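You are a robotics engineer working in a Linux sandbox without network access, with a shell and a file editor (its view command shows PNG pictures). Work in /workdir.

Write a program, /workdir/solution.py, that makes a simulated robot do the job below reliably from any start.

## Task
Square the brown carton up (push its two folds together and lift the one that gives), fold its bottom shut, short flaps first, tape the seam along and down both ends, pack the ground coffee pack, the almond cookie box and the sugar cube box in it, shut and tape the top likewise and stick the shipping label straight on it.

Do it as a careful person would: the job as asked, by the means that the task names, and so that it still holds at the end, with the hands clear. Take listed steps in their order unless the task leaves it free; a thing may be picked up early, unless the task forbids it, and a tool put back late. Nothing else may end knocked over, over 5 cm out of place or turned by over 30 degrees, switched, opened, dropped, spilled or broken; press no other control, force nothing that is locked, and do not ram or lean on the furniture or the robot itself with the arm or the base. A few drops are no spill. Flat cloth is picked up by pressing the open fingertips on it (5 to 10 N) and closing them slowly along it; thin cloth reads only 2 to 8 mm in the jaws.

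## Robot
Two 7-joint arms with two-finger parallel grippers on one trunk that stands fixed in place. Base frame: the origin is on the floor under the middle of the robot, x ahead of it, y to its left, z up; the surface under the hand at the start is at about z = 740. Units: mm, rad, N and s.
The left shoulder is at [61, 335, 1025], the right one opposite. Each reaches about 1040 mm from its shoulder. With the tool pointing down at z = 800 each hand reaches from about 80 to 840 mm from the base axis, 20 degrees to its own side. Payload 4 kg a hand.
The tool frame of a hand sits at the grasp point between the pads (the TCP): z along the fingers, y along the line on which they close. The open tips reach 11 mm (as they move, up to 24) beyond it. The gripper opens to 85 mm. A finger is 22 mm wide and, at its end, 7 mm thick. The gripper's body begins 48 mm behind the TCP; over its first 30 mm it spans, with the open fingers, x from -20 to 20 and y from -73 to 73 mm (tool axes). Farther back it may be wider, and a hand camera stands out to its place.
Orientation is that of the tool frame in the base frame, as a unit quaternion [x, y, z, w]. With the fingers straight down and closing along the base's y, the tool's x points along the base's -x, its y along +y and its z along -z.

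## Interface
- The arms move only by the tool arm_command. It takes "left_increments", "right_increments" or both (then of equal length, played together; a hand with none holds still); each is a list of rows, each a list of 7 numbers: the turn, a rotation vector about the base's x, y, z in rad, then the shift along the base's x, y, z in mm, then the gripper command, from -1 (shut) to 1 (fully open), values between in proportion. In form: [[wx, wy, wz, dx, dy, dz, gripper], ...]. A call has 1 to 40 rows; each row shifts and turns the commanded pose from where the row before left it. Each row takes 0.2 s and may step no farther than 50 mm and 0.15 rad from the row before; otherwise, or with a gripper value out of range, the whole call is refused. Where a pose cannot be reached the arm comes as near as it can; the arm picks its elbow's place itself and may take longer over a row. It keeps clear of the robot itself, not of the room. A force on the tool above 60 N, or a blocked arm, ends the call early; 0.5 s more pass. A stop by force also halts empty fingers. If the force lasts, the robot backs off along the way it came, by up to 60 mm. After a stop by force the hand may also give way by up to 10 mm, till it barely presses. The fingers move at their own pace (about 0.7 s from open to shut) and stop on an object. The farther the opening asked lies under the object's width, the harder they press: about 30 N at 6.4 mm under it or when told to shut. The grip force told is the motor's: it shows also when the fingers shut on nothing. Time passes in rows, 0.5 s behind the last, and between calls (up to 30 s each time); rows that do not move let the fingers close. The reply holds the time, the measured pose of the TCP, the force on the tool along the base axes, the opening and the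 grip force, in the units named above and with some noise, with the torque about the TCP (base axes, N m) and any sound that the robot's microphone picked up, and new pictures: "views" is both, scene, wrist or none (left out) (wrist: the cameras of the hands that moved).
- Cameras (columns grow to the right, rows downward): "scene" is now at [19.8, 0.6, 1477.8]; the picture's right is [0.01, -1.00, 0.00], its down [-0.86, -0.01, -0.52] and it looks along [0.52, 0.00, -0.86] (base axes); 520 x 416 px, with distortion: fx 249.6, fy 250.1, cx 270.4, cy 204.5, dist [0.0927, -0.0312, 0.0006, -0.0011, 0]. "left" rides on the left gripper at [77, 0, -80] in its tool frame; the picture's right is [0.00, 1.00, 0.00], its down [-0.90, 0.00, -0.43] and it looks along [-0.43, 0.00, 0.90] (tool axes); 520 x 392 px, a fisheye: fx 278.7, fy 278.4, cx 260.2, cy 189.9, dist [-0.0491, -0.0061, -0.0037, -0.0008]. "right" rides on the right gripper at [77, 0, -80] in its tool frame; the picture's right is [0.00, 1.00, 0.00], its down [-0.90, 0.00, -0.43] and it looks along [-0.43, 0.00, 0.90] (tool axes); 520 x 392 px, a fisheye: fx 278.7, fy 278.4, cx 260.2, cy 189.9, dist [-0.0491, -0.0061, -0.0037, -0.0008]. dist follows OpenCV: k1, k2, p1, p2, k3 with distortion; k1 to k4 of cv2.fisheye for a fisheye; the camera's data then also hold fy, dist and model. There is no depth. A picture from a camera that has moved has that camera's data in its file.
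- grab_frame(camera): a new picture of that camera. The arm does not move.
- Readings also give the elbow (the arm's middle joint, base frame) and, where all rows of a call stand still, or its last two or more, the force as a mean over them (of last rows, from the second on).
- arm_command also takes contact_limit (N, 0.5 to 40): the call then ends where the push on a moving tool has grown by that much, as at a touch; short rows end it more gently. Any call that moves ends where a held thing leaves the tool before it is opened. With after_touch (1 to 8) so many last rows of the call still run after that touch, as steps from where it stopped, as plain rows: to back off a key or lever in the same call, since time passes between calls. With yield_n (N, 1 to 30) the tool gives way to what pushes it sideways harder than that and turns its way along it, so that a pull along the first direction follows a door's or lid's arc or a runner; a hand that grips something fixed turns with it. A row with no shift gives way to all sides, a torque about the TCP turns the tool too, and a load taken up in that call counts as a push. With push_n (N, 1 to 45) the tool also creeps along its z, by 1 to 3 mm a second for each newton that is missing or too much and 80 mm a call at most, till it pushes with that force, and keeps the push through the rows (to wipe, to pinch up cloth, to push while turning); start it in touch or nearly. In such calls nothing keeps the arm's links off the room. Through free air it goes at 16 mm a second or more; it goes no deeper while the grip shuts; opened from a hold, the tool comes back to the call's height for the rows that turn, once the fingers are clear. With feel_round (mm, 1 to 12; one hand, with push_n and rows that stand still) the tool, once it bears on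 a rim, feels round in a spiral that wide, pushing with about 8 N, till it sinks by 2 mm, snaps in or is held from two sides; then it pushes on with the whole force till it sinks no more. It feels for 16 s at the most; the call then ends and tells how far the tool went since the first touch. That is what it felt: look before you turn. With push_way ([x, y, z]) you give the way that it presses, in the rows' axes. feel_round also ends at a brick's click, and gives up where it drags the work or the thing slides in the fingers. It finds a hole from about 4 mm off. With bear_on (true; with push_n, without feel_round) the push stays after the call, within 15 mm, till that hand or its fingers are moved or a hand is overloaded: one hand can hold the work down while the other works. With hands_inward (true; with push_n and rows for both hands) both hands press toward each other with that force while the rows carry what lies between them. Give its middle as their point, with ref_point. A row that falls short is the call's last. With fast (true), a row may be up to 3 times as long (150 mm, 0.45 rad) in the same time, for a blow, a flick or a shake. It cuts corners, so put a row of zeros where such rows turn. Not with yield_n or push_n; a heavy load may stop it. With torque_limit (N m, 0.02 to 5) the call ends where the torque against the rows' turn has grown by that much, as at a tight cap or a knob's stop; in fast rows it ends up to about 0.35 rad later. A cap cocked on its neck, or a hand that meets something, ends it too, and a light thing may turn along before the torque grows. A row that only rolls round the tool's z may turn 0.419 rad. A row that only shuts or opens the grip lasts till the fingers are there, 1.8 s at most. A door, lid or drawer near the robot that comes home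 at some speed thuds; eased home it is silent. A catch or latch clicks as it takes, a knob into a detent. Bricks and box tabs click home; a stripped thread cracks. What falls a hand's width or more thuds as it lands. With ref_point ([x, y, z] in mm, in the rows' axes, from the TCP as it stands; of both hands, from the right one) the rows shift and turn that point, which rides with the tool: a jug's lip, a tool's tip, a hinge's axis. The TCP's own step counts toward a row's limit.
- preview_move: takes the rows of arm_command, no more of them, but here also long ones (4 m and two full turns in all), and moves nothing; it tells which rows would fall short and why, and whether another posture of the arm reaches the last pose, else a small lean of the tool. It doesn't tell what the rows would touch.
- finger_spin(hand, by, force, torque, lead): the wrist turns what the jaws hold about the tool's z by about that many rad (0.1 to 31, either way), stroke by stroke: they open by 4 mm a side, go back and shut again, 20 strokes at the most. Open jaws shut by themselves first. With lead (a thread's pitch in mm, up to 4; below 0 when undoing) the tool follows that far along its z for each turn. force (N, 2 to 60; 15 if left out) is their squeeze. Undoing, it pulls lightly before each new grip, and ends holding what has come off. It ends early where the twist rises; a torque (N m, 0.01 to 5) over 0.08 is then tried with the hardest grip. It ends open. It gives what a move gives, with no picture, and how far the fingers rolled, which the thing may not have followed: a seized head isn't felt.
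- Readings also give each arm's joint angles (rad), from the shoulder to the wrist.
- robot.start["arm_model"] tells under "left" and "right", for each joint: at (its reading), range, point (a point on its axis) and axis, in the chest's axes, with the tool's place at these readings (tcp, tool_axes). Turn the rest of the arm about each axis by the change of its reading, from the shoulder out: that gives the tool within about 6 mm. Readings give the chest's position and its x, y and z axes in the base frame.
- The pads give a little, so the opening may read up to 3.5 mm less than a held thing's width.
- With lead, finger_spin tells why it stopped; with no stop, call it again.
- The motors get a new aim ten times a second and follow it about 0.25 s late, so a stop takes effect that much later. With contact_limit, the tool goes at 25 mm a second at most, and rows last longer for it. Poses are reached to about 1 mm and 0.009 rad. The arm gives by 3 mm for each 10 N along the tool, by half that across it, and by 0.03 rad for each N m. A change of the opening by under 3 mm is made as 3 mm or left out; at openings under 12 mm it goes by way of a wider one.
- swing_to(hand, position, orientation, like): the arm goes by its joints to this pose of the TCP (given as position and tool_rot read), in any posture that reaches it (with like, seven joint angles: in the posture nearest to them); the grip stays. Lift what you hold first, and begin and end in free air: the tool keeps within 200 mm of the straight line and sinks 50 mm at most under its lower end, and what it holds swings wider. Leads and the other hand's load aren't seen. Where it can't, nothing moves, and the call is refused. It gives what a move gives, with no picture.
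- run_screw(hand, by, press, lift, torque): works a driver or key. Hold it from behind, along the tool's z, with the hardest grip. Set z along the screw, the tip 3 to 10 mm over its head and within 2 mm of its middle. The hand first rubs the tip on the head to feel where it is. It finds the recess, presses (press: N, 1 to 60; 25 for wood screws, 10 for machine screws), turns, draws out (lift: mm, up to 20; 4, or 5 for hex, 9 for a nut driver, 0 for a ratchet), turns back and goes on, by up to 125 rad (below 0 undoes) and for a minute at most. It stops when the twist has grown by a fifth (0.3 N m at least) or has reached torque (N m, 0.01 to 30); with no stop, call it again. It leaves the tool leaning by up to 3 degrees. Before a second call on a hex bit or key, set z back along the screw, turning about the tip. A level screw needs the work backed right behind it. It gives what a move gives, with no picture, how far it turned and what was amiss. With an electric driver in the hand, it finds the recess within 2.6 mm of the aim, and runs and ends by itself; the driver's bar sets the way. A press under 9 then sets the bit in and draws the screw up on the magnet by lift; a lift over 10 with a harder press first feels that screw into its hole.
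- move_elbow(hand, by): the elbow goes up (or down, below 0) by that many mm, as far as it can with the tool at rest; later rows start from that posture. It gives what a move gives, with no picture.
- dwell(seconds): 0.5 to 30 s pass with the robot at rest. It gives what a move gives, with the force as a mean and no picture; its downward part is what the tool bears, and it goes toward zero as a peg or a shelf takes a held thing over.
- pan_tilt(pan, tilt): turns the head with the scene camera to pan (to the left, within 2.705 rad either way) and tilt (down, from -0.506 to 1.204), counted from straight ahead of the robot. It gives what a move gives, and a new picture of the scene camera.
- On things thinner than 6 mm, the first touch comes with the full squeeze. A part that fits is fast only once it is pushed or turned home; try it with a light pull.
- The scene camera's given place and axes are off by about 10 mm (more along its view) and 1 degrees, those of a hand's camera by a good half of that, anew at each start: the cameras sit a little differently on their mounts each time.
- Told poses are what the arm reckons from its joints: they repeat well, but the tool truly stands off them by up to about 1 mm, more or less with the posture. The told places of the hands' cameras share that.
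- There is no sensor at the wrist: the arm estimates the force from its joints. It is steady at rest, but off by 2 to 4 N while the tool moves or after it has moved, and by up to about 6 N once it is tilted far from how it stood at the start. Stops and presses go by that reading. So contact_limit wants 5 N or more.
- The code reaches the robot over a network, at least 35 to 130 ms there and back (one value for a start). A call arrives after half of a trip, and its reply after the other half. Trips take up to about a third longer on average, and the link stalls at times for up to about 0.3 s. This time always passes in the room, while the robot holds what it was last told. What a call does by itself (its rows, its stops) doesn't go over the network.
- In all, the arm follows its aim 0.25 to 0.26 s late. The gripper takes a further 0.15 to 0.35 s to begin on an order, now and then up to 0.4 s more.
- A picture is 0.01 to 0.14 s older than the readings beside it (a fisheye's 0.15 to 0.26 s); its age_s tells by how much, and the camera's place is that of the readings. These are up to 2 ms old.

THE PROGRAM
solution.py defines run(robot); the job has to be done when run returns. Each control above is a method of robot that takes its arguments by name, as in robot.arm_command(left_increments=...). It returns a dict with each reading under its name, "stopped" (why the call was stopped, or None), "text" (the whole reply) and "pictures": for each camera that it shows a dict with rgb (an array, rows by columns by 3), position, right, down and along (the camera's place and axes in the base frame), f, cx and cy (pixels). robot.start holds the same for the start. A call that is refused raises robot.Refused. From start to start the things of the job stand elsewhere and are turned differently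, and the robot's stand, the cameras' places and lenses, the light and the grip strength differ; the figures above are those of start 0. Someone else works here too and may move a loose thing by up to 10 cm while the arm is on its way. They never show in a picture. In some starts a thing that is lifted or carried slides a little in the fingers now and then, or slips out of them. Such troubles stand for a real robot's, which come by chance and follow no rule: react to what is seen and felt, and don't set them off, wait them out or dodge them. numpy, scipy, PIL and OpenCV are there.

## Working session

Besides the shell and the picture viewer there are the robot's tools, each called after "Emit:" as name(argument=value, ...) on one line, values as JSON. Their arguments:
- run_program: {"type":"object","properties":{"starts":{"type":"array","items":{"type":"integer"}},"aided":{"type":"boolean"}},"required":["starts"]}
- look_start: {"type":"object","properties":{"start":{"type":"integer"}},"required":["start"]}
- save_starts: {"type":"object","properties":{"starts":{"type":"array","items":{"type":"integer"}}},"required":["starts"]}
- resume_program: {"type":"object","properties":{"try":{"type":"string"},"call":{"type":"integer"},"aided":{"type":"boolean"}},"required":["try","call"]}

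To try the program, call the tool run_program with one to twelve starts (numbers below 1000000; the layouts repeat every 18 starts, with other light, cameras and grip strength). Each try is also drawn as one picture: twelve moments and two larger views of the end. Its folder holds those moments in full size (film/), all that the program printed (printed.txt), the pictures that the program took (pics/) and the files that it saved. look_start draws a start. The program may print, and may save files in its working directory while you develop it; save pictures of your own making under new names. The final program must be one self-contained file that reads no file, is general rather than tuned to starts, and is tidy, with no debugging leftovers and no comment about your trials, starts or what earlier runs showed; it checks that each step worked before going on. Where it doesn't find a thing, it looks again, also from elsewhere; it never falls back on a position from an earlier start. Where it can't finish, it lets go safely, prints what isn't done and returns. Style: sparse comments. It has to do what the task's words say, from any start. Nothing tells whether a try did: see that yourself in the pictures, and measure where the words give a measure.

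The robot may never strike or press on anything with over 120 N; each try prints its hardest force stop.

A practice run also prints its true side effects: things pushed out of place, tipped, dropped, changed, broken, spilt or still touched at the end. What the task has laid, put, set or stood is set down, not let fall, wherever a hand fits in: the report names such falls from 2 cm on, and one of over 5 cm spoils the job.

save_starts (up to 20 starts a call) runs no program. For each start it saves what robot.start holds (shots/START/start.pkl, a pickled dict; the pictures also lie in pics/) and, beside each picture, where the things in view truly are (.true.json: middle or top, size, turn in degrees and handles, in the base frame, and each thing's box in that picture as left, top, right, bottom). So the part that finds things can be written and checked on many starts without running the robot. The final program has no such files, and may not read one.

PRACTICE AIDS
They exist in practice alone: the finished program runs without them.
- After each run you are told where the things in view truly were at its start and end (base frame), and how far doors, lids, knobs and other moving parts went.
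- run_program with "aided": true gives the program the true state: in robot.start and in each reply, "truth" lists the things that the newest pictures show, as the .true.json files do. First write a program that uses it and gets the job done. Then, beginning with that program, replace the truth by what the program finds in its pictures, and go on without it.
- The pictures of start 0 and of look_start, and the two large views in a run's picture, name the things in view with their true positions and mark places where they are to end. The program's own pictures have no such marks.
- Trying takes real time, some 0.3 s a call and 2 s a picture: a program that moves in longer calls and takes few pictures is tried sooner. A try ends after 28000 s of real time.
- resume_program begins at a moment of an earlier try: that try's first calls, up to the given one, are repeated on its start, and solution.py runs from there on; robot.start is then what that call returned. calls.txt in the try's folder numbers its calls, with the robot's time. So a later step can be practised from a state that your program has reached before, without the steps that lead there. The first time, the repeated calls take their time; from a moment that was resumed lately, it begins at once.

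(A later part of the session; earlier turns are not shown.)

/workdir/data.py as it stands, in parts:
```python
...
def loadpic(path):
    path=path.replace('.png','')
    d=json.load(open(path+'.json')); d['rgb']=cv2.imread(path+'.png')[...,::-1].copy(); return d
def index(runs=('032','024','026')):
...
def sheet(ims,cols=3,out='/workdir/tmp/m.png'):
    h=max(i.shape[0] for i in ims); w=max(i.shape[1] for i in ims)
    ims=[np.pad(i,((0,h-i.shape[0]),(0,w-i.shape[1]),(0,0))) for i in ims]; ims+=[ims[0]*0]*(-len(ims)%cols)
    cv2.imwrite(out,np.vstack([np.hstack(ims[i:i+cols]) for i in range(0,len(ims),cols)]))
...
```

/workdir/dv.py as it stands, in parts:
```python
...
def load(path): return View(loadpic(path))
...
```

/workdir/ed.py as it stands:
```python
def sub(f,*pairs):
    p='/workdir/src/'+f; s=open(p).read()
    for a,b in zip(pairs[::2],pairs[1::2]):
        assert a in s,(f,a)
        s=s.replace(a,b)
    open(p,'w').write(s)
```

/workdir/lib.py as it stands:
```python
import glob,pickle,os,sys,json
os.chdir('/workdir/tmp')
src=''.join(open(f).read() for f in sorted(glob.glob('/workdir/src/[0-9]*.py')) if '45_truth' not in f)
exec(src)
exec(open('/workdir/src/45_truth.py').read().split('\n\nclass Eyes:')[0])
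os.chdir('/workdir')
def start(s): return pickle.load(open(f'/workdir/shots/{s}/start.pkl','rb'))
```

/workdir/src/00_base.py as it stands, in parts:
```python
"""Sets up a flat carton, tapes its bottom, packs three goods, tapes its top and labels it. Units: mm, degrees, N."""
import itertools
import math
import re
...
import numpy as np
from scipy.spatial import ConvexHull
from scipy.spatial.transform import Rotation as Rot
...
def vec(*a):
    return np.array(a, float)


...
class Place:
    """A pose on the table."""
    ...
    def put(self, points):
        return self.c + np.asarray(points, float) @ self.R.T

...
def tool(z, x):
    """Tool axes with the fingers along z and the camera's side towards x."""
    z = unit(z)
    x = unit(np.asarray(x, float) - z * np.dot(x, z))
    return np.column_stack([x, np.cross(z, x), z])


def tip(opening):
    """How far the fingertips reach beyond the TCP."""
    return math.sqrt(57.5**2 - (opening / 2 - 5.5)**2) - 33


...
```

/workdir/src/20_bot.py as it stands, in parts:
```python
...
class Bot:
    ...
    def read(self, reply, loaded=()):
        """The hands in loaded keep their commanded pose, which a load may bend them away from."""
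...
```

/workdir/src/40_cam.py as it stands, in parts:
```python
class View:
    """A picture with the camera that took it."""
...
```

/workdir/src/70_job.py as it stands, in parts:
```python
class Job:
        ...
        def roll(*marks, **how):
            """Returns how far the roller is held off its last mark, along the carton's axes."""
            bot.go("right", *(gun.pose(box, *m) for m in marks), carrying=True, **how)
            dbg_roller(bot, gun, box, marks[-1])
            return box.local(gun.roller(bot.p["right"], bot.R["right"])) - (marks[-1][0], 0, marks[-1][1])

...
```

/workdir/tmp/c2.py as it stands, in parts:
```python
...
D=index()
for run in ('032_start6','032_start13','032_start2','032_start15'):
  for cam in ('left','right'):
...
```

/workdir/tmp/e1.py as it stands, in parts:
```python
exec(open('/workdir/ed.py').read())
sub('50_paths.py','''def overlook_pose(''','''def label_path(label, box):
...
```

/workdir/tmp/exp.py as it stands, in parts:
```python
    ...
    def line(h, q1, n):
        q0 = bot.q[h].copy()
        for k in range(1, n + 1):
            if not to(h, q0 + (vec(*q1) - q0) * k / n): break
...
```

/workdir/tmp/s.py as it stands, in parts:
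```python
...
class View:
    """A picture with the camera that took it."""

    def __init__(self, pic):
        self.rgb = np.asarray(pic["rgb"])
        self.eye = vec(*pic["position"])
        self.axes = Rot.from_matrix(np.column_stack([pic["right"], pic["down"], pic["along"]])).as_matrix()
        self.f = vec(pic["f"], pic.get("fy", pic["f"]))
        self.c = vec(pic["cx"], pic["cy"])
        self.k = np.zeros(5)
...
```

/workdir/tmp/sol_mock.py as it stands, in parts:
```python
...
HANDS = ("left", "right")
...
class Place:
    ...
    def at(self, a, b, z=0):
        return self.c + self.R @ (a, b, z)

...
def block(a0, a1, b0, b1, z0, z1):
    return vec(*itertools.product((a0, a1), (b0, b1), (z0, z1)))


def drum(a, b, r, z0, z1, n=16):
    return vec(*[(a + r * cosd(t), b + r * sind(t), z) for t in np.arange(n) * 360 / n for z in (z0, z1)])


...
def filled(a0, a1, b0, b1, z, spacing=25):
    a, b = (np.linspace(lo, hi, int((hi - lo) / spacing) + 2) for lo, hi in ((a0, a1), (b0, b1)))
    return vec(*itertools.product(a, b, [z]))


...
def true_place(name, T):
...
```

View /workdir/tmp/m.png

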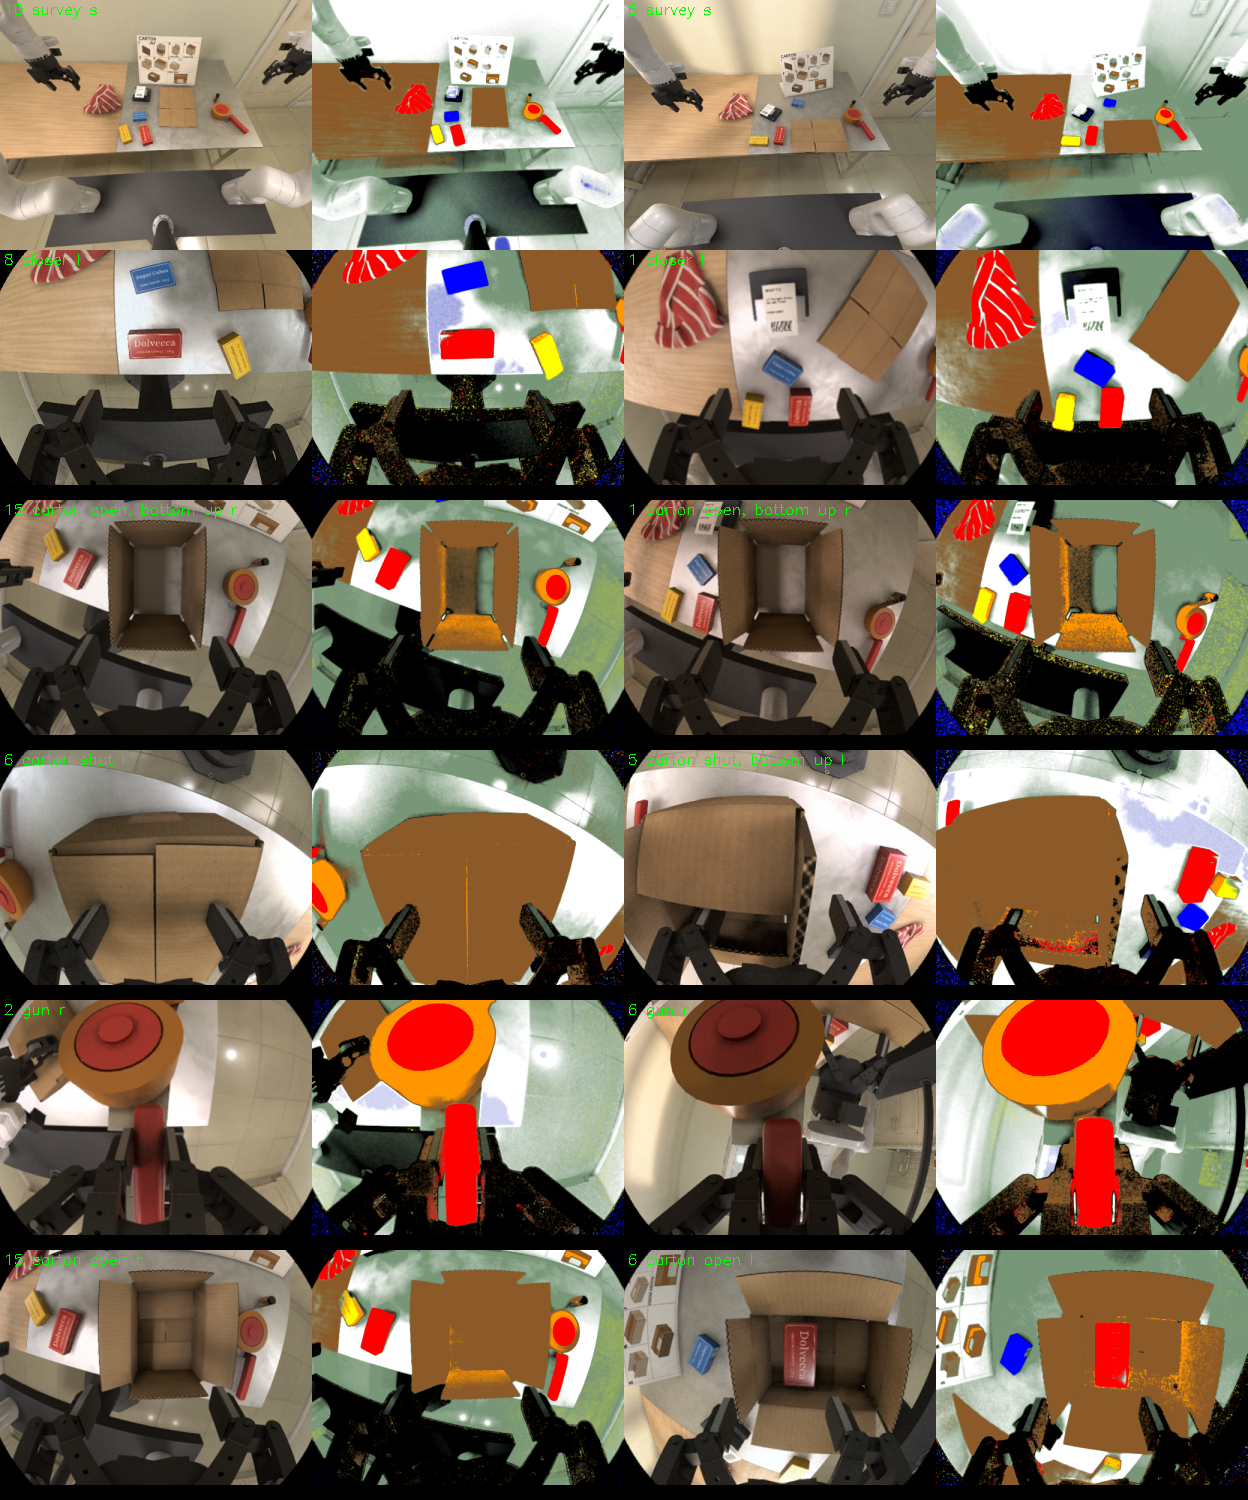

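```bash
cd /workdir; python3 - <<'E'
exec(open('/workdir/data.py').read())
o=[]
for s in range(54):
    st=start(s)
    for h in HANDS:
        R=Rot.from_quat(st[h+'_tool_rot']).as_matrix(); v=View(st['pictures'][h])
        o.append(np.r_[R.T@(v.eye-st[h+'_position']),100*(R.T@v.axes[:,2]),v.f,v.c,st[h+'_grip_width']])
o=np.array(o); print(o.mean(0),o.std(0))
print({k:(v if k!='rgb' else v.shape) for k,v in st['pictures']['scene'].items()})
print(json.load(open('shots/0/pics/000_left.true.json')) if 0 else '')
import glob
seen=set()
for f in glob.glob('shots/[0-9]/pics/*.true.json'):
    t=json.load(open(f)); t=t if isinstance(t,list) else t.get('things',t)
    for x in t:
        if x['name'] not in seen and 'size' in x: seen.add(x['name']); print(x['name'],x['size'],end='; ')
E
grep -h -A1 "T lying" runs/032_*/log.txt | cut -c1-150
```

```text
[ 76.9    0.04 -80.16 -43.02   0.02  90.27 278.7  278.4  260.2  189.9
  85.18] [0.62 0.27 0.92 0.1  0.1  0.05 0.   0.   0.   0.   0.09]
{'position': array([  -0.1,  -28.9, 1467. ]), 'right': array([-0.46, -0.89,  0.  ]), 'down': array([-0.82,  0.42, -0.38]), 'along': array([ 0.34, -0.17, -0.93]), 'f': 222.3, 'cx': 270.4, 'cy': 204.5, 'fy': 222.7, 'dist': array([ 0.09, -0.03,  0.  , -0.  ,  0.  ]), 'model': 'radial', 'age_s': 0.093, 'rgb': (416, 520, 3)}

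brown carton [200.0, 101.0, 4.0]; ground coffee pack [115.0, 58.0, 40.0]; brown carton inside [188.0, 128.0]; almond cookie box [110.0, 52.0, 38.0]; sugar cube box [85.0, 55.0, 30.0]; shipping label [58.0, 100.0, 0.0]; label feeder [120.0, 110.0, 75.0]; red tape gun [307.0, 125.0, 58.0]; carton leaflet [420.0, 193.0, 265.0];    T lying c=337,-83,842 yaw=-89.0 tilt=82 bb=-0 bt=-0 bw=98 fb=0 ft=0 lb=0 lt=0 lw=82 rw=82
   box off by [-2.3  9.7] 1.1
--
   T lying c=542,-113,842 yaw=-84.0 tilt=82 bb=0 bt=-0 bw=98 fb=0 ft=0 lb=0 lt=0 lw=82 rw=82
   box off by [-0.8 11.4] -0.2
--
   T lying bb=-0 bt=0 bw=178 fb=1 ft=0 lb=-0 lt=0 lw=2
   try 470 -210 19 cost 0 ease 0.39
--
   T lying c=532,-126,842 yaw=-90.0 tilt=82 bb=-0 bt=-0 bw=98 fb=0 ft=0 lb=0 lt=0 lw=82 rb=0 rw=82
   box off by [ 3.8 12.4] 0.0
--
   T lying c=599,-15,842 yaw=-119.0 tilt=82 bb=-0 bt=-0 bw=98 fb=0 ft=0 lb=0 lt=0 lw=82 rw=82
   box off by [ 0.3 12.8] 0.1
--
   T lying c=417,-84,842 yaw=-86.0 tilt=82 bb=-0 bt=-0 bw=98 fb=0 ft=0 lb=0 lt=0 lw=82 rb=0 rw=82
   box off by [3.5 6.7] -2.0
--
   T lying c=466,64,843 yaw=-96.0 tilt=83 bb=-0 bt=-0 bw=97 fb=0 ft=0 lb=0 lt=0 lw=83
   box off by [-3.2  9. ] -0.3
--
   T lying c=499,-137,842 yaw=-78.0 tilt=82 bb=-0 bt=-0 bw=98 fb=0 ft=0 lb=0 lt=0 lw=82 rw=82
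   box off by [-0.8 11.9] 0.1
--
   T lying c=567,-79,842 yaw=-83.0 tilt=82 bb=-0 bt=0 bw=98 fb=0 ft=0 lb=-0 lt=0 lw=82 rb=1 rw=82
   box off by [ 0.7 12.8] 0.9
--
   T lying c=476,-103,842 yaw=-90.0 tilt=83 bb=-0 bt=-0 bw=97 fb=0 ft=0 lb=0 lt=0 lw=83 rw=83
   box off by [ 2.4 11.2] 0.0
--
   T lying c=536,-123,842 yaw=-84.0 tilt=81 bb=-0 bt=-0 bw=99 fb=0 ft=0 lb=0 lt=0 lw=81 rb=0 rw=81
   box off by [1.9 5.2] 0.3
```

```bash
cd /workdir; cat > src/40_cam.py <<'E'


LENS, LENS_AXES = vec(77, 0, -80), tool((-0.43, 0, 0.9027), Y)


def climb(score, x, steps, sizes=(1, 0.3)):
    """Where the score is greatest near x."""
    x = np.asarray(x, float)
    for size in sizes:
        simplex = x + size * np.vstack([0 * x, np.diag(steps)])
        x = minimize(lambda v: -score(v), x, method="Nelder-Mead", options={"initial_simplex": simplex, "xatol": 0.1, "fatol": np.inf}).x
    return x


def paint(canvas, uv, value=1):
    cv2.fillConvexPoly(canvas, cv2.convexHull(np.round(np.clip(uv, -3e4, 3e4) * 16).astype(np.int32)), value, cv2.LINE_8, 4)


class View:
    """A picture with the camera that took it."""

    def __init__(self, pic):
        self.rgb = np.asarray(pic["rgb"])
        self.eye = vec(*pic["position"])
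        self.axes = Rot.from_matrix(np.column_stack([pic["right"], pic["down"], pic["along"]])).as_matrix()
        self.f, self.c = vec(pic["f"], pic.get("fy", pic["f"])), vec(pic["cx"], pic["cy"])
        self.k, self.fisheye = np.append(pic.get("dist", []), np.zeros(5)), pic.get("model") == "fisheye"
        self.tool = self.axes @ LENS_AXES.T
        self.tcp = self.eye - self.tool @ LENS

    def mounted(self, error):
        """The view with its camera shifted (mm) and turned (degrees) in its own axes."""
        view = copy.copy(self)
        view.eye, view.axes = self.eye + self.axes @ error[:3], self.axes @ cv2.Rodrigues(np.radians(error[3:]))[0]
        return view

    def project(self, points):
        x, y, z = np.moveaxis((points - self.eye) @ self.axes, -1, 0)
        k = self.k
        if self.fisheye:
            r = np.maximum(np.hypot(x, y), 1e-9)
            t = np.minimum(np.arctan2(r, z), 1.5)
            s = t * (1 + t**2 * (k[0] + t**2 * (k[1] + t**2 * (k[2] + t**2 * k[3])))) / r
            return np.stack([x * s, y * s], -1) * self.f + self.c
        x, y = x / np.maximum(z, 1e-3), y / np.maximum(z, 1e-3)
        r = np.minimum(x * x + y * y, 2.6)
        s = 1 + r * (k[0] + r * (k[1] + r * k[4]))
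        return np.stack([x * s + 2 * k[2] * x * y + k[3] * (r + 2 * x * x), y * s + k[2] * (r + 2 * y * y) + 2 * k[3] * x * y], -1) * self.f + self.c

    def sample(self, points, image):
        uv = np.atleast_2d(self.project(points).astype(np.float32).T).T
        return cv2.remap(image, uv[..., 0], uv[..., 1], cv2.INTER_LINEAR).reshape(points.shape[:-1] + image.shape[2:])

    def hues(self):
        """Red over green, green over blue and the brightness, as logarithms."""
        r, g, b = np.log(cv2.GaussianBlur(self.rgb.astype(np.float32), (0, 0), 0.7) + 6).transpose(2, 0, 1)
        return r - g, g - b, np.maximum(np.maximum(r, g), b)

    def cast(self):
        """The hue in which this camera shows the steel table."""
        u, w, light = (self.sample(Place(0, 0, 0).put(filled(380, 850, -450, 100, 0, 6)), m) for m in self.hues())
        grey = (np.abs(u - 0.05) < 0.11) & (np.abs(w - 0.07) < 0.13) & (light > 4.6) & (light < 5.48)
        return (float(np.median(u[grey])), float(np.median(w[grey]))) if grey.sum() > 50 else (0.06, 0.09)

    def classify(self, cast, opening=None):
        """Maps that tell from -1 to 1 whether a pixel is of a kind; they are 0 where the hand's own fingers are."""
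        u, w, light = self.hues()
        unclipped = np.clip((5.55 - light) / 0.06, 0, 1)
        u, w = u - cast[0] * unclipped, w - cast[1] * unclipped
        least, chroma = np.minimum.reduce, np.hypot(u, w)
        ink = cv2.morphologyEx(light, cv2.MORPH_BLACKHAT, np.ones((21, 21), np.uint8))
        maps = {"red": (u - 1.2 * np.abs(w) - 0.12) / 0.1, "yellow": (w - 2.2 * np.abs(u) - 0.15) / 0.1, "blue": (-u - w - 0.22) / 0.12,
                "orange": least([(u + w - 0.66) / 0.1, (w - 0.7 * u) / 0.08, (3 * u - w) / 0.08]),
                "brown": least([(u - 0.095) / 0.04, (w - 0.11) / 0.06, (w - 0.6 * u) / 0.05, (2.6 * u - w) / 0.05]),
                "black": least([(4.6 - light) / 0.25, (0.3 - chroma) / 0.1]), "white": least([(light - 4.85) / 0.2, (0.18 - chroma) / 0.06]),
                "ink": (ink - 0.3) / 0.2, "any": 1 + 0 * u}
        seen = np.ones(u.shape, np.float32)
        if self.fisheye:
            seen[np.hypot(*(np.indices(u.shape).T - self.c[::-1]).T) > 262] = 0
            for part in finger_parts(opening):
                paint(seen, self.project(self.tcp + part @ self.tool.T), 0)
        self.maps = {kind: np.clip(m, -1, 1) * seen for kind, m in maps.items()}
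        return self


def finger_parts(opening):
    w, z = opening / 2, tip(opening)
    pad = np.vstack([block(-12, 12, w - 0.7, w + 8, z - 40, z + 0.7), block(-9, 9, w, w + 14, z - 40, z - 3)])
    link = np.vstack([block(-19, 19, w + 2, w + 38, z - 50, z - 36), block(-19, 19, 0, min(72, w + 60), -75, -60)])
    return [part * (1, s, 1) for part in (pad, link) for s in (1, -1)]


def mount_error(views):
    """How a hand's camera sits off its told place, from the outline of the open fingertips, and how sharp that outline is."""
    view, bright = views[0], np.max([v.rgb.max(2) for v in views], 0).astype(np.float32)
    edges = (((11, 43.5, 11), (11, 48, 11), Z), ((11, 49.3, 9), (11, 49.3, 4), Y), ((7, 42.6, 11), (-7, 42.6, 11), -Y), ((-11, 42.6, 7), (-11, 42.6, -14), -Y))
    rim = np.vstack([np.linspace(a, b, 10) * (1, s, 1) for a, b, _ in edges for s in (1, -1)]) @ view.tool.T + view.tcp
    out = np.repeat([n * (1, s, 1) for _, _, n in edges for s in (1, -1)], 10, 0) @ view.tool.T

    def error(x):
        return vec(*x[:3], 0, 0, x[3])

    def contrast(x, width):
        outside, inside = view.mounted(error(x)).sample(np.array([rim + out * width, rim - out * width]), bright)
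        return float(np.tanh((outside - inside) / 120).mean())
    x = max(itertools.product(*[range(-18, 19, 3)] * 3, [0]), key=lambda x: contrast(x, 2.5))
    for width in (2, 1, 0.5):
        x = climb(lambda x: contrast(x, width), x, (1.5, 1.5, 1.5, 0.7))
    return error(x), contrast(x, 1)


class Sight:
    """A view's maps around some points, redrawn as a plain pinhole picture, in which convex parts can be tried."""

    def __init__(self, view, points, coarse=1):
        self.eye, self.axes = view.eye, tool(points.mean(0) - view.eye, view.axes[:, 0])
        self.f, self.corner = view.f[0] / coarse, 0
        uv = np.clip(self.project(points), -1.6 * self.f, 1.6 * self.f)
        self.corner, self.size = uv.min(0), np.ptp(uv, axis=0).astype(int) + 2
        pixels = (np.indices(self.size).T + self.corner) / self.f
        rays = self.eye + np.dstack([pixels, np.ones(self.size[::-1])]) @ self.axes.T
        uv = view.project(rays).astype(np.float32)
        self.maps = {kind: cv2.remap(cv2.blur(m, (coarse | 1,) * 2), uv, None, cv2.INTER_LINEAR) for kind, m in view.maps.items()}

    def project(self, points):
        q = (points - self.eye) @ self.axes
        return q[:, :2] / np.maximum(q[:, 2:], 1) * self.f - self.corner

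    def score(self, parts):
        """How well the parts (kind, weight, points), the later before the earlier, agree with the picture, and the most that they could."""
        shapes = [self.project(points) for _, _, points in parts]
        uv = np.vstack(shapes)
        (a, b), (c, d) = np.clip(uv.min(0), 0, self.size - 1).astype(int), np.clip(uv.max(0) + 2, 1, self.size).astype(int)
        canvas = np.zeros((d - b, c - a), np.uint8)
        for k, uv in enumerate(shapes):
            paint(canvas, uv - (a, b), k + 1)
        total = most = 0.0
        for k, (kind, weight, _) in enumerate(parts):
            own = canvas == k + 1
            total += weight * self.maps[kind][b:d, a:c][own].sum()
            most += abs(weight) * self.maps["any"][b:d, a:c][own].sum()
        return total, most
E
python3 - <<'E'
exec(open('/workdir/ed.py').read())
sub('00_base.py','import itertools\n','import copy\nimport itertools\n','from scipy.spatial import ConvexHull','from scipy.optimize import minimize\nfrom scipy.spatial import ConvexHull')
E
cat > tmp/f2.py <<'E'
exec(open('/workdir/data.py').read())
import time
D=index(('033',)); A=pickle.load(open('tmp/mounts.pkl','rb')); ims=[]
for run in sorted(set(d['run'] for d in D)):
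    for cam in HANDS:
        L=[d for d in D if d['run']==run and d['cam']==cam]; V=[View(loadpic(d['pic'])) for d in L]
        t=time.time(); e,c=mount_error(V); t=time.time()-t
        e2,c2=mount_error(V[1:2]); e3,c3=mount_error(V[:2])
        a=A[run,cam]*[1,1,1,.573,.573,.573]
        tipA=V[0].mounted(a); q=lambda v:(v.tcp+v.tool@(0,0,11)-v.eye)@v.axes
        print(run,cam[0],e[[0,1,2,5]],'%.2f'%c,'one',(e2-e)[[0,1,2,5]],'%.2f'%c2,'two',np.abs(e3-e).max().round(1),'A-B tip',q(tipA)-q(V[0].mounted(e)),a[3:],'%.1fs'%t)
        v=V[1].mounted(e).classify(V[1].cast(),85)
        if cam=='left':
            im=v.rgb[...,::-1].copy(); im[v.maps['any']==0]=im[v.maps['any']==0]//2+np.array([0,90,0],np.uint8); ims.append(im[200:])
sheet(ims,3)
E
python3 tmp/f2.py
```

```text
033_start0 l [ 2.52 -6.04 14.64 -0.15] 0.69 one [-0.19 -0.1   0.21 -0.13] 0.48 two 0.1 A-B tip [-0.04 -1.58 -1.39] [ 0.2   0.01 -0.04] 0.2s
033_start0 r [-3.18  2.6   5.89  0.02] 0.63 one [ 0.48  1.22 -2.45  0.48] 0.45 two 0.1 A-B tip [-0.31 -1.19  6.66] [-0.14  0.1  -0.01] 0.2s
033_start1 l [-3.41  2.87 -8.14 -0.01] 0.69 one [-0.02  0.1  -0.17  0.06] 0.51 two 0.1 A-B tip [-0.46 -1.61 -0.8 ] [-0.85 -0.34 -0.09] 0.2s
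033_start1 r [ 2.58  3.36 -1.98  0.25] 0.59 one [ 0.04 -0.17  0.02  0.06] 0.48 two 0.3 A-B tip [ 0.31  0.13 -1.49] [-0.81  0.4   0.26] 0.2s
033_start13 l [-7.81 -2.89 12.41 -0.03] 0.67 one [ 0.95  0.24 -1.4   0.77] 0.59 two 1.4 A-B tip [-1.05 -1.47  5.14] [ 0.33 -0.05  0.05] 0.2s
033_start13 r [-4.6  -4.12 -1.46  0.69] 0.69 one [ 0.01 -0.04  0.   -0.03] 0.62 two 1.3 A-B tip [-0.95 -2.1   2.27] [-0.29  0.14  0.42] 0.2s
033_start16 l [ 3.69 -7.37 -8.9  -0.49] 0.79 one [ 0.13  1.51 -0.77  0.29] 0.50 two 1.3 A-B tip [-0.91 -0.11 -8.93] [-0.52 -0.18 -0.58] 0.2s
033_start16 r [-2.98  4.71 -8.82  0.12] 0.59 one [ 0.49 -0.77  0.29  0.59] 0.55 two 1.0 A-B tip [-0.05  0.08  9.44] [-0.44 -0.24 -0.02] 0.2s
033_start4 l [ 0.82  4.08  2.99 -0.76] 0.60 one [ 0.45 -0.89  0.99  0.3 ] 0.43 two 0.1 A-B tip [-0.45  0.15  2.66] [-0.13 -0.71 -0.67] 0.2s
033_start4 r [ 1.11 -6.11  1.88  0.41] 0.57 one [-0.14 -1.25  2.63 -0.14] 0.48 two 2.7 A-B tip [-0.69 -0.24  0.04] [ 0.31 -0.32  0.19] 0.2s
033_start7 l [ 5.33 -2.25 -5.85  0.68] 0.48 one [-1.3  -0.63  1.74 -1.08] 0.39 two 2.3 A-B tip [-0.37  0.43 -2.58] [-0.07  0.71  0.3 ] 0.2s
033_start7 r [-2.75 -3.16  1.76 -0.11] 0.52 one [ 0.15 -0.32 -0.11  0.23] 0.47 two 0.3 A-B tip [ 0.79  0.4  -9.58] [-0.35  0.04  0.47] 0.2s
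```

View /workdir/tmp/m.png

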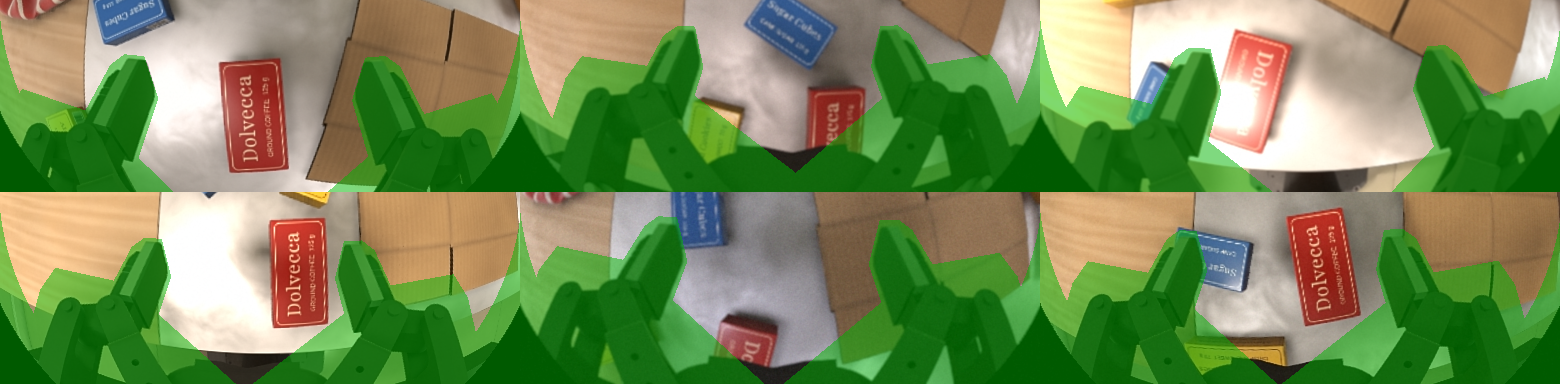

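```bash
cd /workdir; cat > tmp/f3.py <<'E'
exec(open('/workdir/data.py').read())
D=index(('033',)); S=[]
for run in sorted(set(d['run'] for d in D)):
    for cam in HANDS:
        V=[View(loadpic(d['pic'])) for d in D if d['run']==run and d['cam']==cam]
        S.append([V[0],np.max([v.rgb.max(2) for v in V],0).astype(np.float32),mount_error(V)[0][[0,1,2,5]]])
edges = [[(11, 43.5, 11), (11, 48, 11), Z], [(11, 49.3, 9), (11, 49.3, 4), Y], [(7, 42.6, 11), (-7, 42.6, 11), -Y], [(-11, 42.6, 7), (-11, 42.6, -14), -Y]]
def con(s,x,E,off,w):
    view,bright,_=s
    rim = np.vstack([(np.linspace(a, b, 10)+n*o) * (1, sg, 1) for (a, b, n),o in zip(E,off) for sg in (1, -1)]) @ view.tool.T + view.tcp
    out = np.repeat([n * (1, sg, 1) for _, _, n in E for sg in (1, -1)], 10, 0) @ view.tool.T
    a,b=view.mounted(vec(*x[:3],0,0,x[3])).sample(np.array([rim+out*w,rim-out*w]),bright)
    return np.tanh((a-b)/120).mean()
off=np.zeros(4)
def total(o):
    off=[0,o[0],0,o[1]]; t=0
    for s in S:
        x=climb(lambda x:con(s,x,edges,off,0.4),s[2],(1,1,1,.5),(1,)); t+=con(s,x,edges,off,0.4)
    return t/len(S)
for a in (0,0.4,0.8,1.2,1.6): print(a,['%.3f'%total((a,b)) for b in (-0.6,-0.3,0,0.3,0.6)])
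E
python3 tmp/f3.py
```

```text
0 ['0.461', '0.466', '0.449', '0.410', '0.372']
0.4 ['0.500', '0.480', '0.438', '0.395', '0.370']
0.8 ['0.527', '0.481', '0.421', '0.376', '0.374']
1.2 ['0.537', '0.467', '0.393', '0.372', '0.370']
1.6 ['0.511', '0.433', '0.370', '0.365', '0.367']
```

```bash
cd /workdir; cat >> tmp/f3.py <<'E'
print('----')
E=[[vec(*a),vec(*b),n] for a,b,n in edges]; E[1][0][1]=E[1][1][1]=50.3; E[3][0][1]=E[3][1][1]=43.1
E[0][0][1],E[0][1][1]=44.5,49
for it in range(4):
    offs=[]
    for s in S:
        for w in (1,0.5): s[2]=climb(lambda x:con(s,x,E,[0]*4,w),s[2],(1,1,1,.5))
        view,bright,x=s; v=view.mounted(vec(*x[:3],0,0,x[3])); t=np.linspace(-1.5,1.5,61); o=[]
        for a,b,n in E:
            r=[]
            for sg in (1,-1):
                P=(np.linspace(a,b,8)[:,None]+t[:,None]*n)*(1,sg,1)@view.tool.T+view.tcp
                g=np.diff(v.sample(P,bright),axis=1); g=np.maximum(g-g.max(1,keepdims=True)*0.4,0); r.append((g*(t[1:]+t[:-1])/2).sum(1)/(g.sum(1)+1e-6))
            o.append(np.mean(r,0))
        offs.append(o)
    offs=np.array(offs); m=np.median(offs,0)
    if it==3: print(m,offs.std(0).mean(1))
    for e,mm in zip(E,m):
        k=np.polyfit(np.linspace(0,1,8),mm,1); e[0]=e[0]+e[2]*k[1]; e[1]=e[1]+e[2]*(k[0]+k[1])
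    print([(e[0],e[1]) for e in E],np.mean([con(s,s[2],E,[0]*4,0.4) for s in S]),np.mean([s[2] for s in S],0))
E
python3 tmp/f3.py | sed -n '/----/,$p' | sed 's/array//g'
```

```text
----
[(([11.  , 44.5 , 10.69]), ([11.  , 49.  , 10.81])), (([11.  , 50.27,  9.  ]), ([11.  , 50.29,  4.  ])), (([ 7. , 42.2, 11. ]), ([-7.  , 42.45, 11.  ])), (([-11.  ,  43.52,   7.  ]), ([-11.  ,  43.42, -14.  ]))] 0.57223004 [-0.77 -2.17 -0.53 -0.01]
[(([11.  , 44.5 , 10.72]), ([11.  , 49.  , 10.76])), (([11.  , 50.27,  9.  ]), ([11.  , 50.29,  4.  ])), (([ 7.  , 42.16, 11.  ]), ([-7.  , 42.46, 11.  ])), (([-11.  ,  43.52,   7.  ]), ([-11.  ,  43.43, -14.  ]))] 0.57402784 [-0.8  -2.19 -0.53 -0.04]
[(([11.  , 44.5 , 10.73]), ([11.  , 49.  , 10.76])), (([11.  , 50.27,  9.  ]), ([11.  , 50.27,  4.  ])), (([ 7.  , 42.15, 11.  ]), ([-7.  , 42.46, 11.  ])), (([-11.  ,  43.53,   7.  ]), ([-11.  ,  43.42, -14.  ]))] 0.57403445 [-0.81 -2.2  -0.52 -0.04]
[[-0.06  0.01  0.05  0.04  0.01 -0.   -0.02  0.02]
 [ 0.01  0.01 -0.02 -0.02 -0.   -0.   -0.01 -0.01]
 [-0.09  0.    0.01  0.09  0.04  0.2   0.08 -0.21]
 [ 0.02 -0.01 -0.02  0.04 -0.02 -0.01  0.07 -0.03]] [0.12 0.12 0.1  0.11]
[(([11.  , 44.5 , 10.73]), ([11.  , 49.  , 10.78])), (([11.  , 50.27,  9.  ]), ([11.  , 50.26,  4.  ])), (([ 7.  , 42.13, 11.  ]), ([-7.  , 42.44, 11.  ])), (([-11.  ,  43.52,   7.  ]), ([-11.  ,  43.41, -14.  ]))] 0.5738597 [-0.8  -2.19 -0.49 -0.03]
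```

```bash
cd /workdir; python3 - <<'E'
exec(open('/workdir/ed.py').read())
sub('40_cam.py','''(((11, 43.5, 11), (11, 48, 11), Z), ((11, 49.3, 9), (11, 49.3, 4), Y), ((7, 42.6, 11), (-7, 42.6, 11), -Y), ((-11, 42.6, 7), (-11, 42.6, -14), -Y))''',
'''(((11, 44.5, 10.8), (11, 49, 10.8), Z), ((11, 50.3, 9), (11, 50.3, 4), Y), ((7, 42.1, 11), (-7, 42.4, 11), -Y), ((-11, 43.5, 7), (-11, 43.4, -14), -Y))''',
'block(-19, 19, w + 2, w + 38, z - 50, z - 36), block(-19, 19, 0, min(72, w + 60), -75, -60)','block(-15, 15, w + 2, w + 36, z - 50, z - 39), block(-17, 17, 0, min(72, w + 60), -75, -68)')
E
cat > tmp/ev.py <<'E'
exec(open('/workdir/data.py').read())
RUNS=('032','024','026','033')
def setups(D):
    f='/workdir/tmp/setups.pkl'; S=pickle.load(open(f,'rb')) if os.path.exists(f) else {}
    for run in sorted(set(d['run'] for d in D)):
        for cam in HANDS+('scene',):
            if (run,cam) in S: continue
            L=[d for d in D if d['run']==run and d['cam']==cam]
            if cam=='scene': S[run,cam]=(np.zeros(6),View(loadpic(L[0]['pic'])).cast(),1); continue
            V=[View(loadpic(d['pic'])) for d in L if re.match('cal|closer|carton lying|carton open, b|carton shut' if cam=='right' else 'cal|closer|carton shut',d['tag'])][:6]
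            if not V: continue
            e,c=mount_error(V); S[run,cam]=(e,tuple(np.median([v.cast() for v in V[:3]],0)),c)
    pickle.dump(S,open(f,'wb')); return S
def opening_of(d):
    t=d['tag']
    if 'opening' in d: return d['opening']
    if t.startswith('gun'): return 21
    calls=LOGW.setdefault(d['run'],[(int(m[0]),float(m[1]),float(m[2])) for m in re.findall(r'^#(\d+) .*?\|l .*? w(\d+) \|r .*? w(\d+)',open('/workdir/runs/%s/log.txt'%d['run']).read(),re.M)])
    c=[c for c in calls if c[0]<=d['call']]
    return c[-1][1+(d['cam']=='right')] if c and d['cam']!='scene' else 85
LOGW={}
def view_of(d):
    e,cast,_=SET[d['run'],d['cam']]
    return View(loadpic(d['pic'])).mounted(e).classify(cast,opening_of(d))
def draw(v,parts,scale=1,col=(0,255,0),im=None):
    im=cv2.resize(v.rgb[...,::-1],None,fx=scale,fy=scale,interpolation=cv2.INTER_CUBIC) if im is None else im
    for kind,w,P in parts:
        if w<0: continue
        ax=tool(P.mean(0)-v.eye,v.axes[:,0]); q=(P-v.eye)@ax; i=cv2.convexHull((q[:,:2]/q[:,2:]*300).astype(np.float32),returnPoints=False)[:,0]
        Q=np.vstack([np.linspace(a,b,8) for a,b in zip(P[i],np.roll(P[i],-1,0))])
        cv2.polylines(im,[np.round(((v.project(Q)+0.5)*scale-0.5)*16).astype(np.int32)],True,col,1,cv2.LINE_AA,4)
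    return im
D=index(RUNS); SET=setups(D)
E
cat > tmp/o1.py <<'E'
exec(open('/workdir/tmp/ev.py').read())
print(np.mean([v[0] for k,v in SET.items() if k[1]!='scene' and k[0][:3]!='026'],0),sorted(round(v[2],2) for k,v in SET.items() if k[1]!='scene')[:12])
ims=[]
d=[d for d in D if d['run']=='032_start0' and d['tag']=='survey'][0]; v=view_of(d); p=true_place('leaflet',d['truth'])
t,y=np.mgrid[340:-20:-0.75,230:-230:-0.75]
im=v.sample(p.put(np.dstack([t*0.575,y,t*0.818])),v.rgb)[...,::-1].copy()
for k in range(0,340,50): cv2.putText(im,str(k),(0,int((340-k)/0.75)),0,0.4,(255,0,0)); cv2.line(im,(25,int((340-k)/0.75)),(40,int((340-k)/0.75)),(255,0,0))
for k in range(-200,201,50): cv2.putText(im,str(k),(int((230-k)/0.75)-10,12),0,0.4,(255,0,0)); cv2.line(im,(int((230-k)/0.75),14),(int((230-k)/0.75),24),(255,0,0))
ims.append(im)
def crop(v,P,parts,sc=3):
    im=draw(v,parts,sc); c=(v.project(P)*sc).astype(int); c=np.clip(c,(300,240),(520*sc-300,392*sc-240)); return im[c[1]-240:c[1]+240,c[0]-300:c[0]+300]
for run,cam,k in (('033_start13','left',1),('033_start13','left',3),('033_start4','right',2)):
    d=[d for d in D if d['run']==run and d['cam']==cam][k]; v=view_of(d); p=true_place('label',d['truth'])
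    parts=[('black',1,p.put(block(-25,85,-60,60,0,20))),('black',1,p.put(block(-25,45,-35,35,0,75))),('white',1,p.put(block(-50,50,-29,29,75,75)))]
    ims.append(crop(v,p.at(20,0,40),parts,4))
for run,tag in (('032_start6','closer'),('032_start2','find tape gun')):
    d=[d for d in D if d['run']==run and d['cam']=='right' and d['tag']==tag][0]; v=view_of(d); p=true_place('tape gun',d['truth'])
    parts=[('red',1,p.put(block(-152,-26,-27.5,-6.5,14,44))),('orange',1,p.put(drum(33,10,55,5,53,24))),('red',1,p.put(drum(33,10,38,55,55,24))),('red',1,p.put(drum(141,-50,12.5,3,55,12)))]
    ims.append(crop(v,p.at(0,0,40),parts,2 if tag=='closer' else 1.5 and 2))
sheet(ims,3)
E
python3 tmp/o1.py
```

```text
[-0.88 -1.6   0.14  0.    0.   -0.01] [0.58, 0.6, 0.61, 0.62, 0.62, 0.62, 0.62, 0.63, 0.63, 0.63, 0.64, 0.64]Traceback (most recent call last):
  File "/workdir/tmp/o1.py", line 6, in <module>
    im=v.sample(p.put(np.dstack([t*0.575,y,t*0.818])),v.rgb)[...,::-1].copy()
                ^^^^^
AttributeError: 'NoneType' object has no attribute 'put'
```

View /workdir/tmp/m.png

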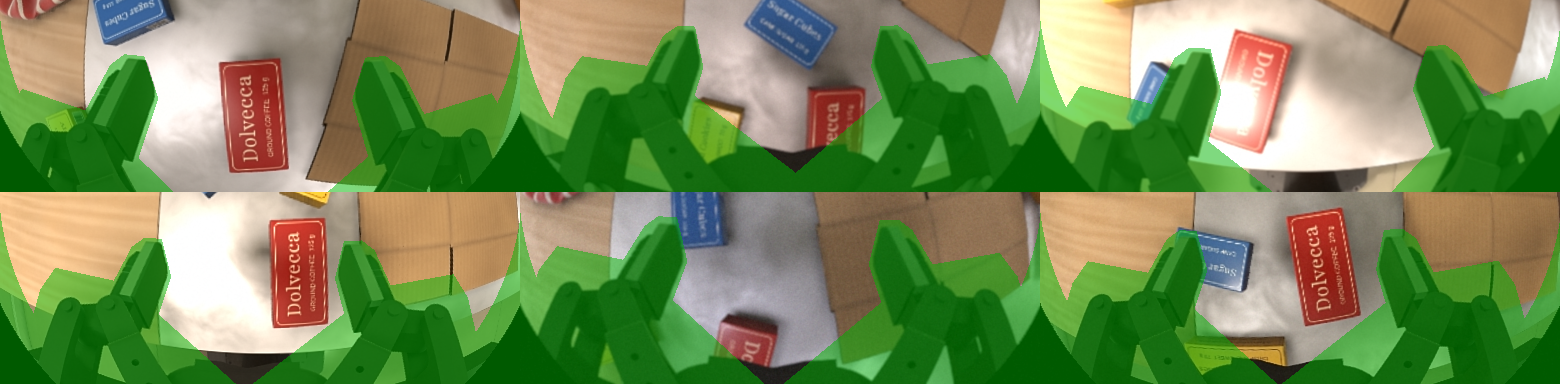

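```bash
cd /workdir; cat >> tmp/ev.py <<'E'
KN,_=eval(open('/workdir/tmp/known.json').read())
def first(d): return {k.replace('brown carton ',''):v for k,v in KN['K'][str(d['s']%18)].items()}
E
sed -i "s/,d\['truth'\])/,first(d))/g" tmp/o1.py; python3 tmp/o1.py; head -c 300 tmp/leaf.json; python3 -c "
KN,_=eval(open('/workdir/tmp/known.json').read()); print([ (k,len(v)) for k,v in KN['K'].items()])"
```

```text
[-0.88 -1.6   0.14  0.    0.   -0.01] [0.58, 0.6, 0.61, 0.62, 0.62, 0.62, 0.62, 0.63, 0.63, 0.63, 0.64, 0.64]
{"6": {"centre": [1002.0, -212.0, 873.0], "yaw": -76.0}, "15": {"centre": [842.0, -355.0, 873.0], "yaw": -78.0}, "14": {"centre": [828.0, -241.0, 873.0], "yaw": -90.0}, "12": {"centre": [824.0, -424.0, 873.0], "yaw": -88.0}, "9": {"centre": [968.0, -137.0, 873.0], "yaw": -81.0}, "2": {"centre": [702Traceback (most recent call last):
  File "/workdir/tmp/o1.py", line 4, in <module>
    d=[d for d in D if d['run']=='032_start0' and d['tag']=='survey'][0]; v=view_of(d); p=true_place('leaflet',first(d))
                                                                                                               ~~~~~^^^
  File "<string>", line 35, in first
TypeError: string indices must be integers, not 'str'
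Traceback (most recent call last):
  File "<string>", line 2, in <module>
    KN,_=eval(open('/workdir/tmp/known.json').read()); print([ (k,len(v)) for k,v in KN['K'].items()])
                                                                                     ~~^^^^^
TypeError: string indices must be integers, not 'str'
```

View /workdir/tmp/m.png

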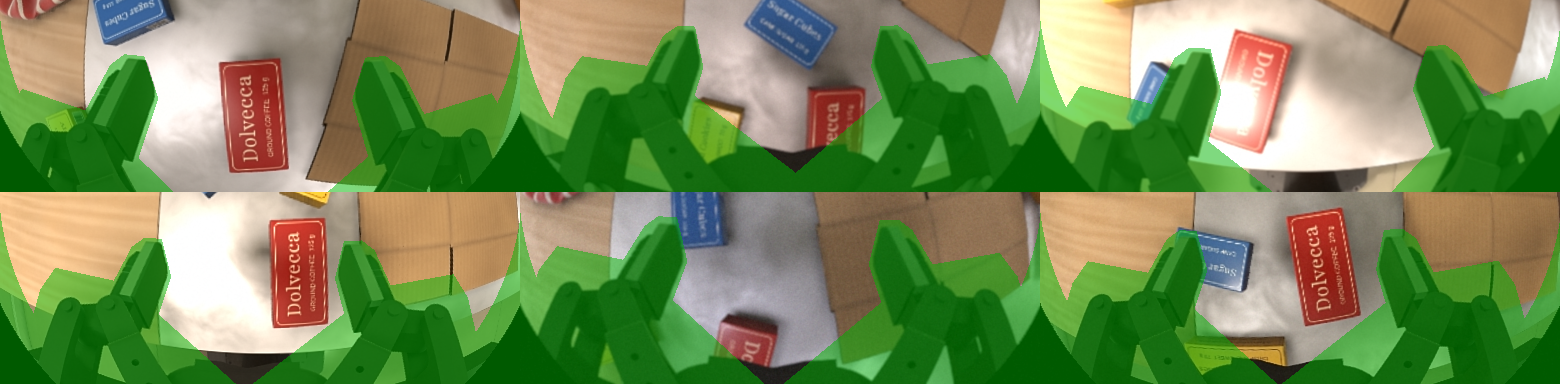

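```bash
cd /workdir; sed -i 's/^KN,_=eval/KN=eval/' tmp/ev.py; cat >> tmp/ev.py <<'E'
for k,v in json.load(open('/workdir/tmp/leaf.json')).items(): KN['K'][k].setdefault('carton leaflet',v)
E
python3 tmp/o1.py && echo OK
```

```text
[-0.88 -1.6   0.14  0.    0.   -0.01] [0.58, 0.6, 0.61, 0.62, 0.62, 0.62, 0.62, 0.63, 0.63, 0.63, 0.64, 0.64]
OK
```

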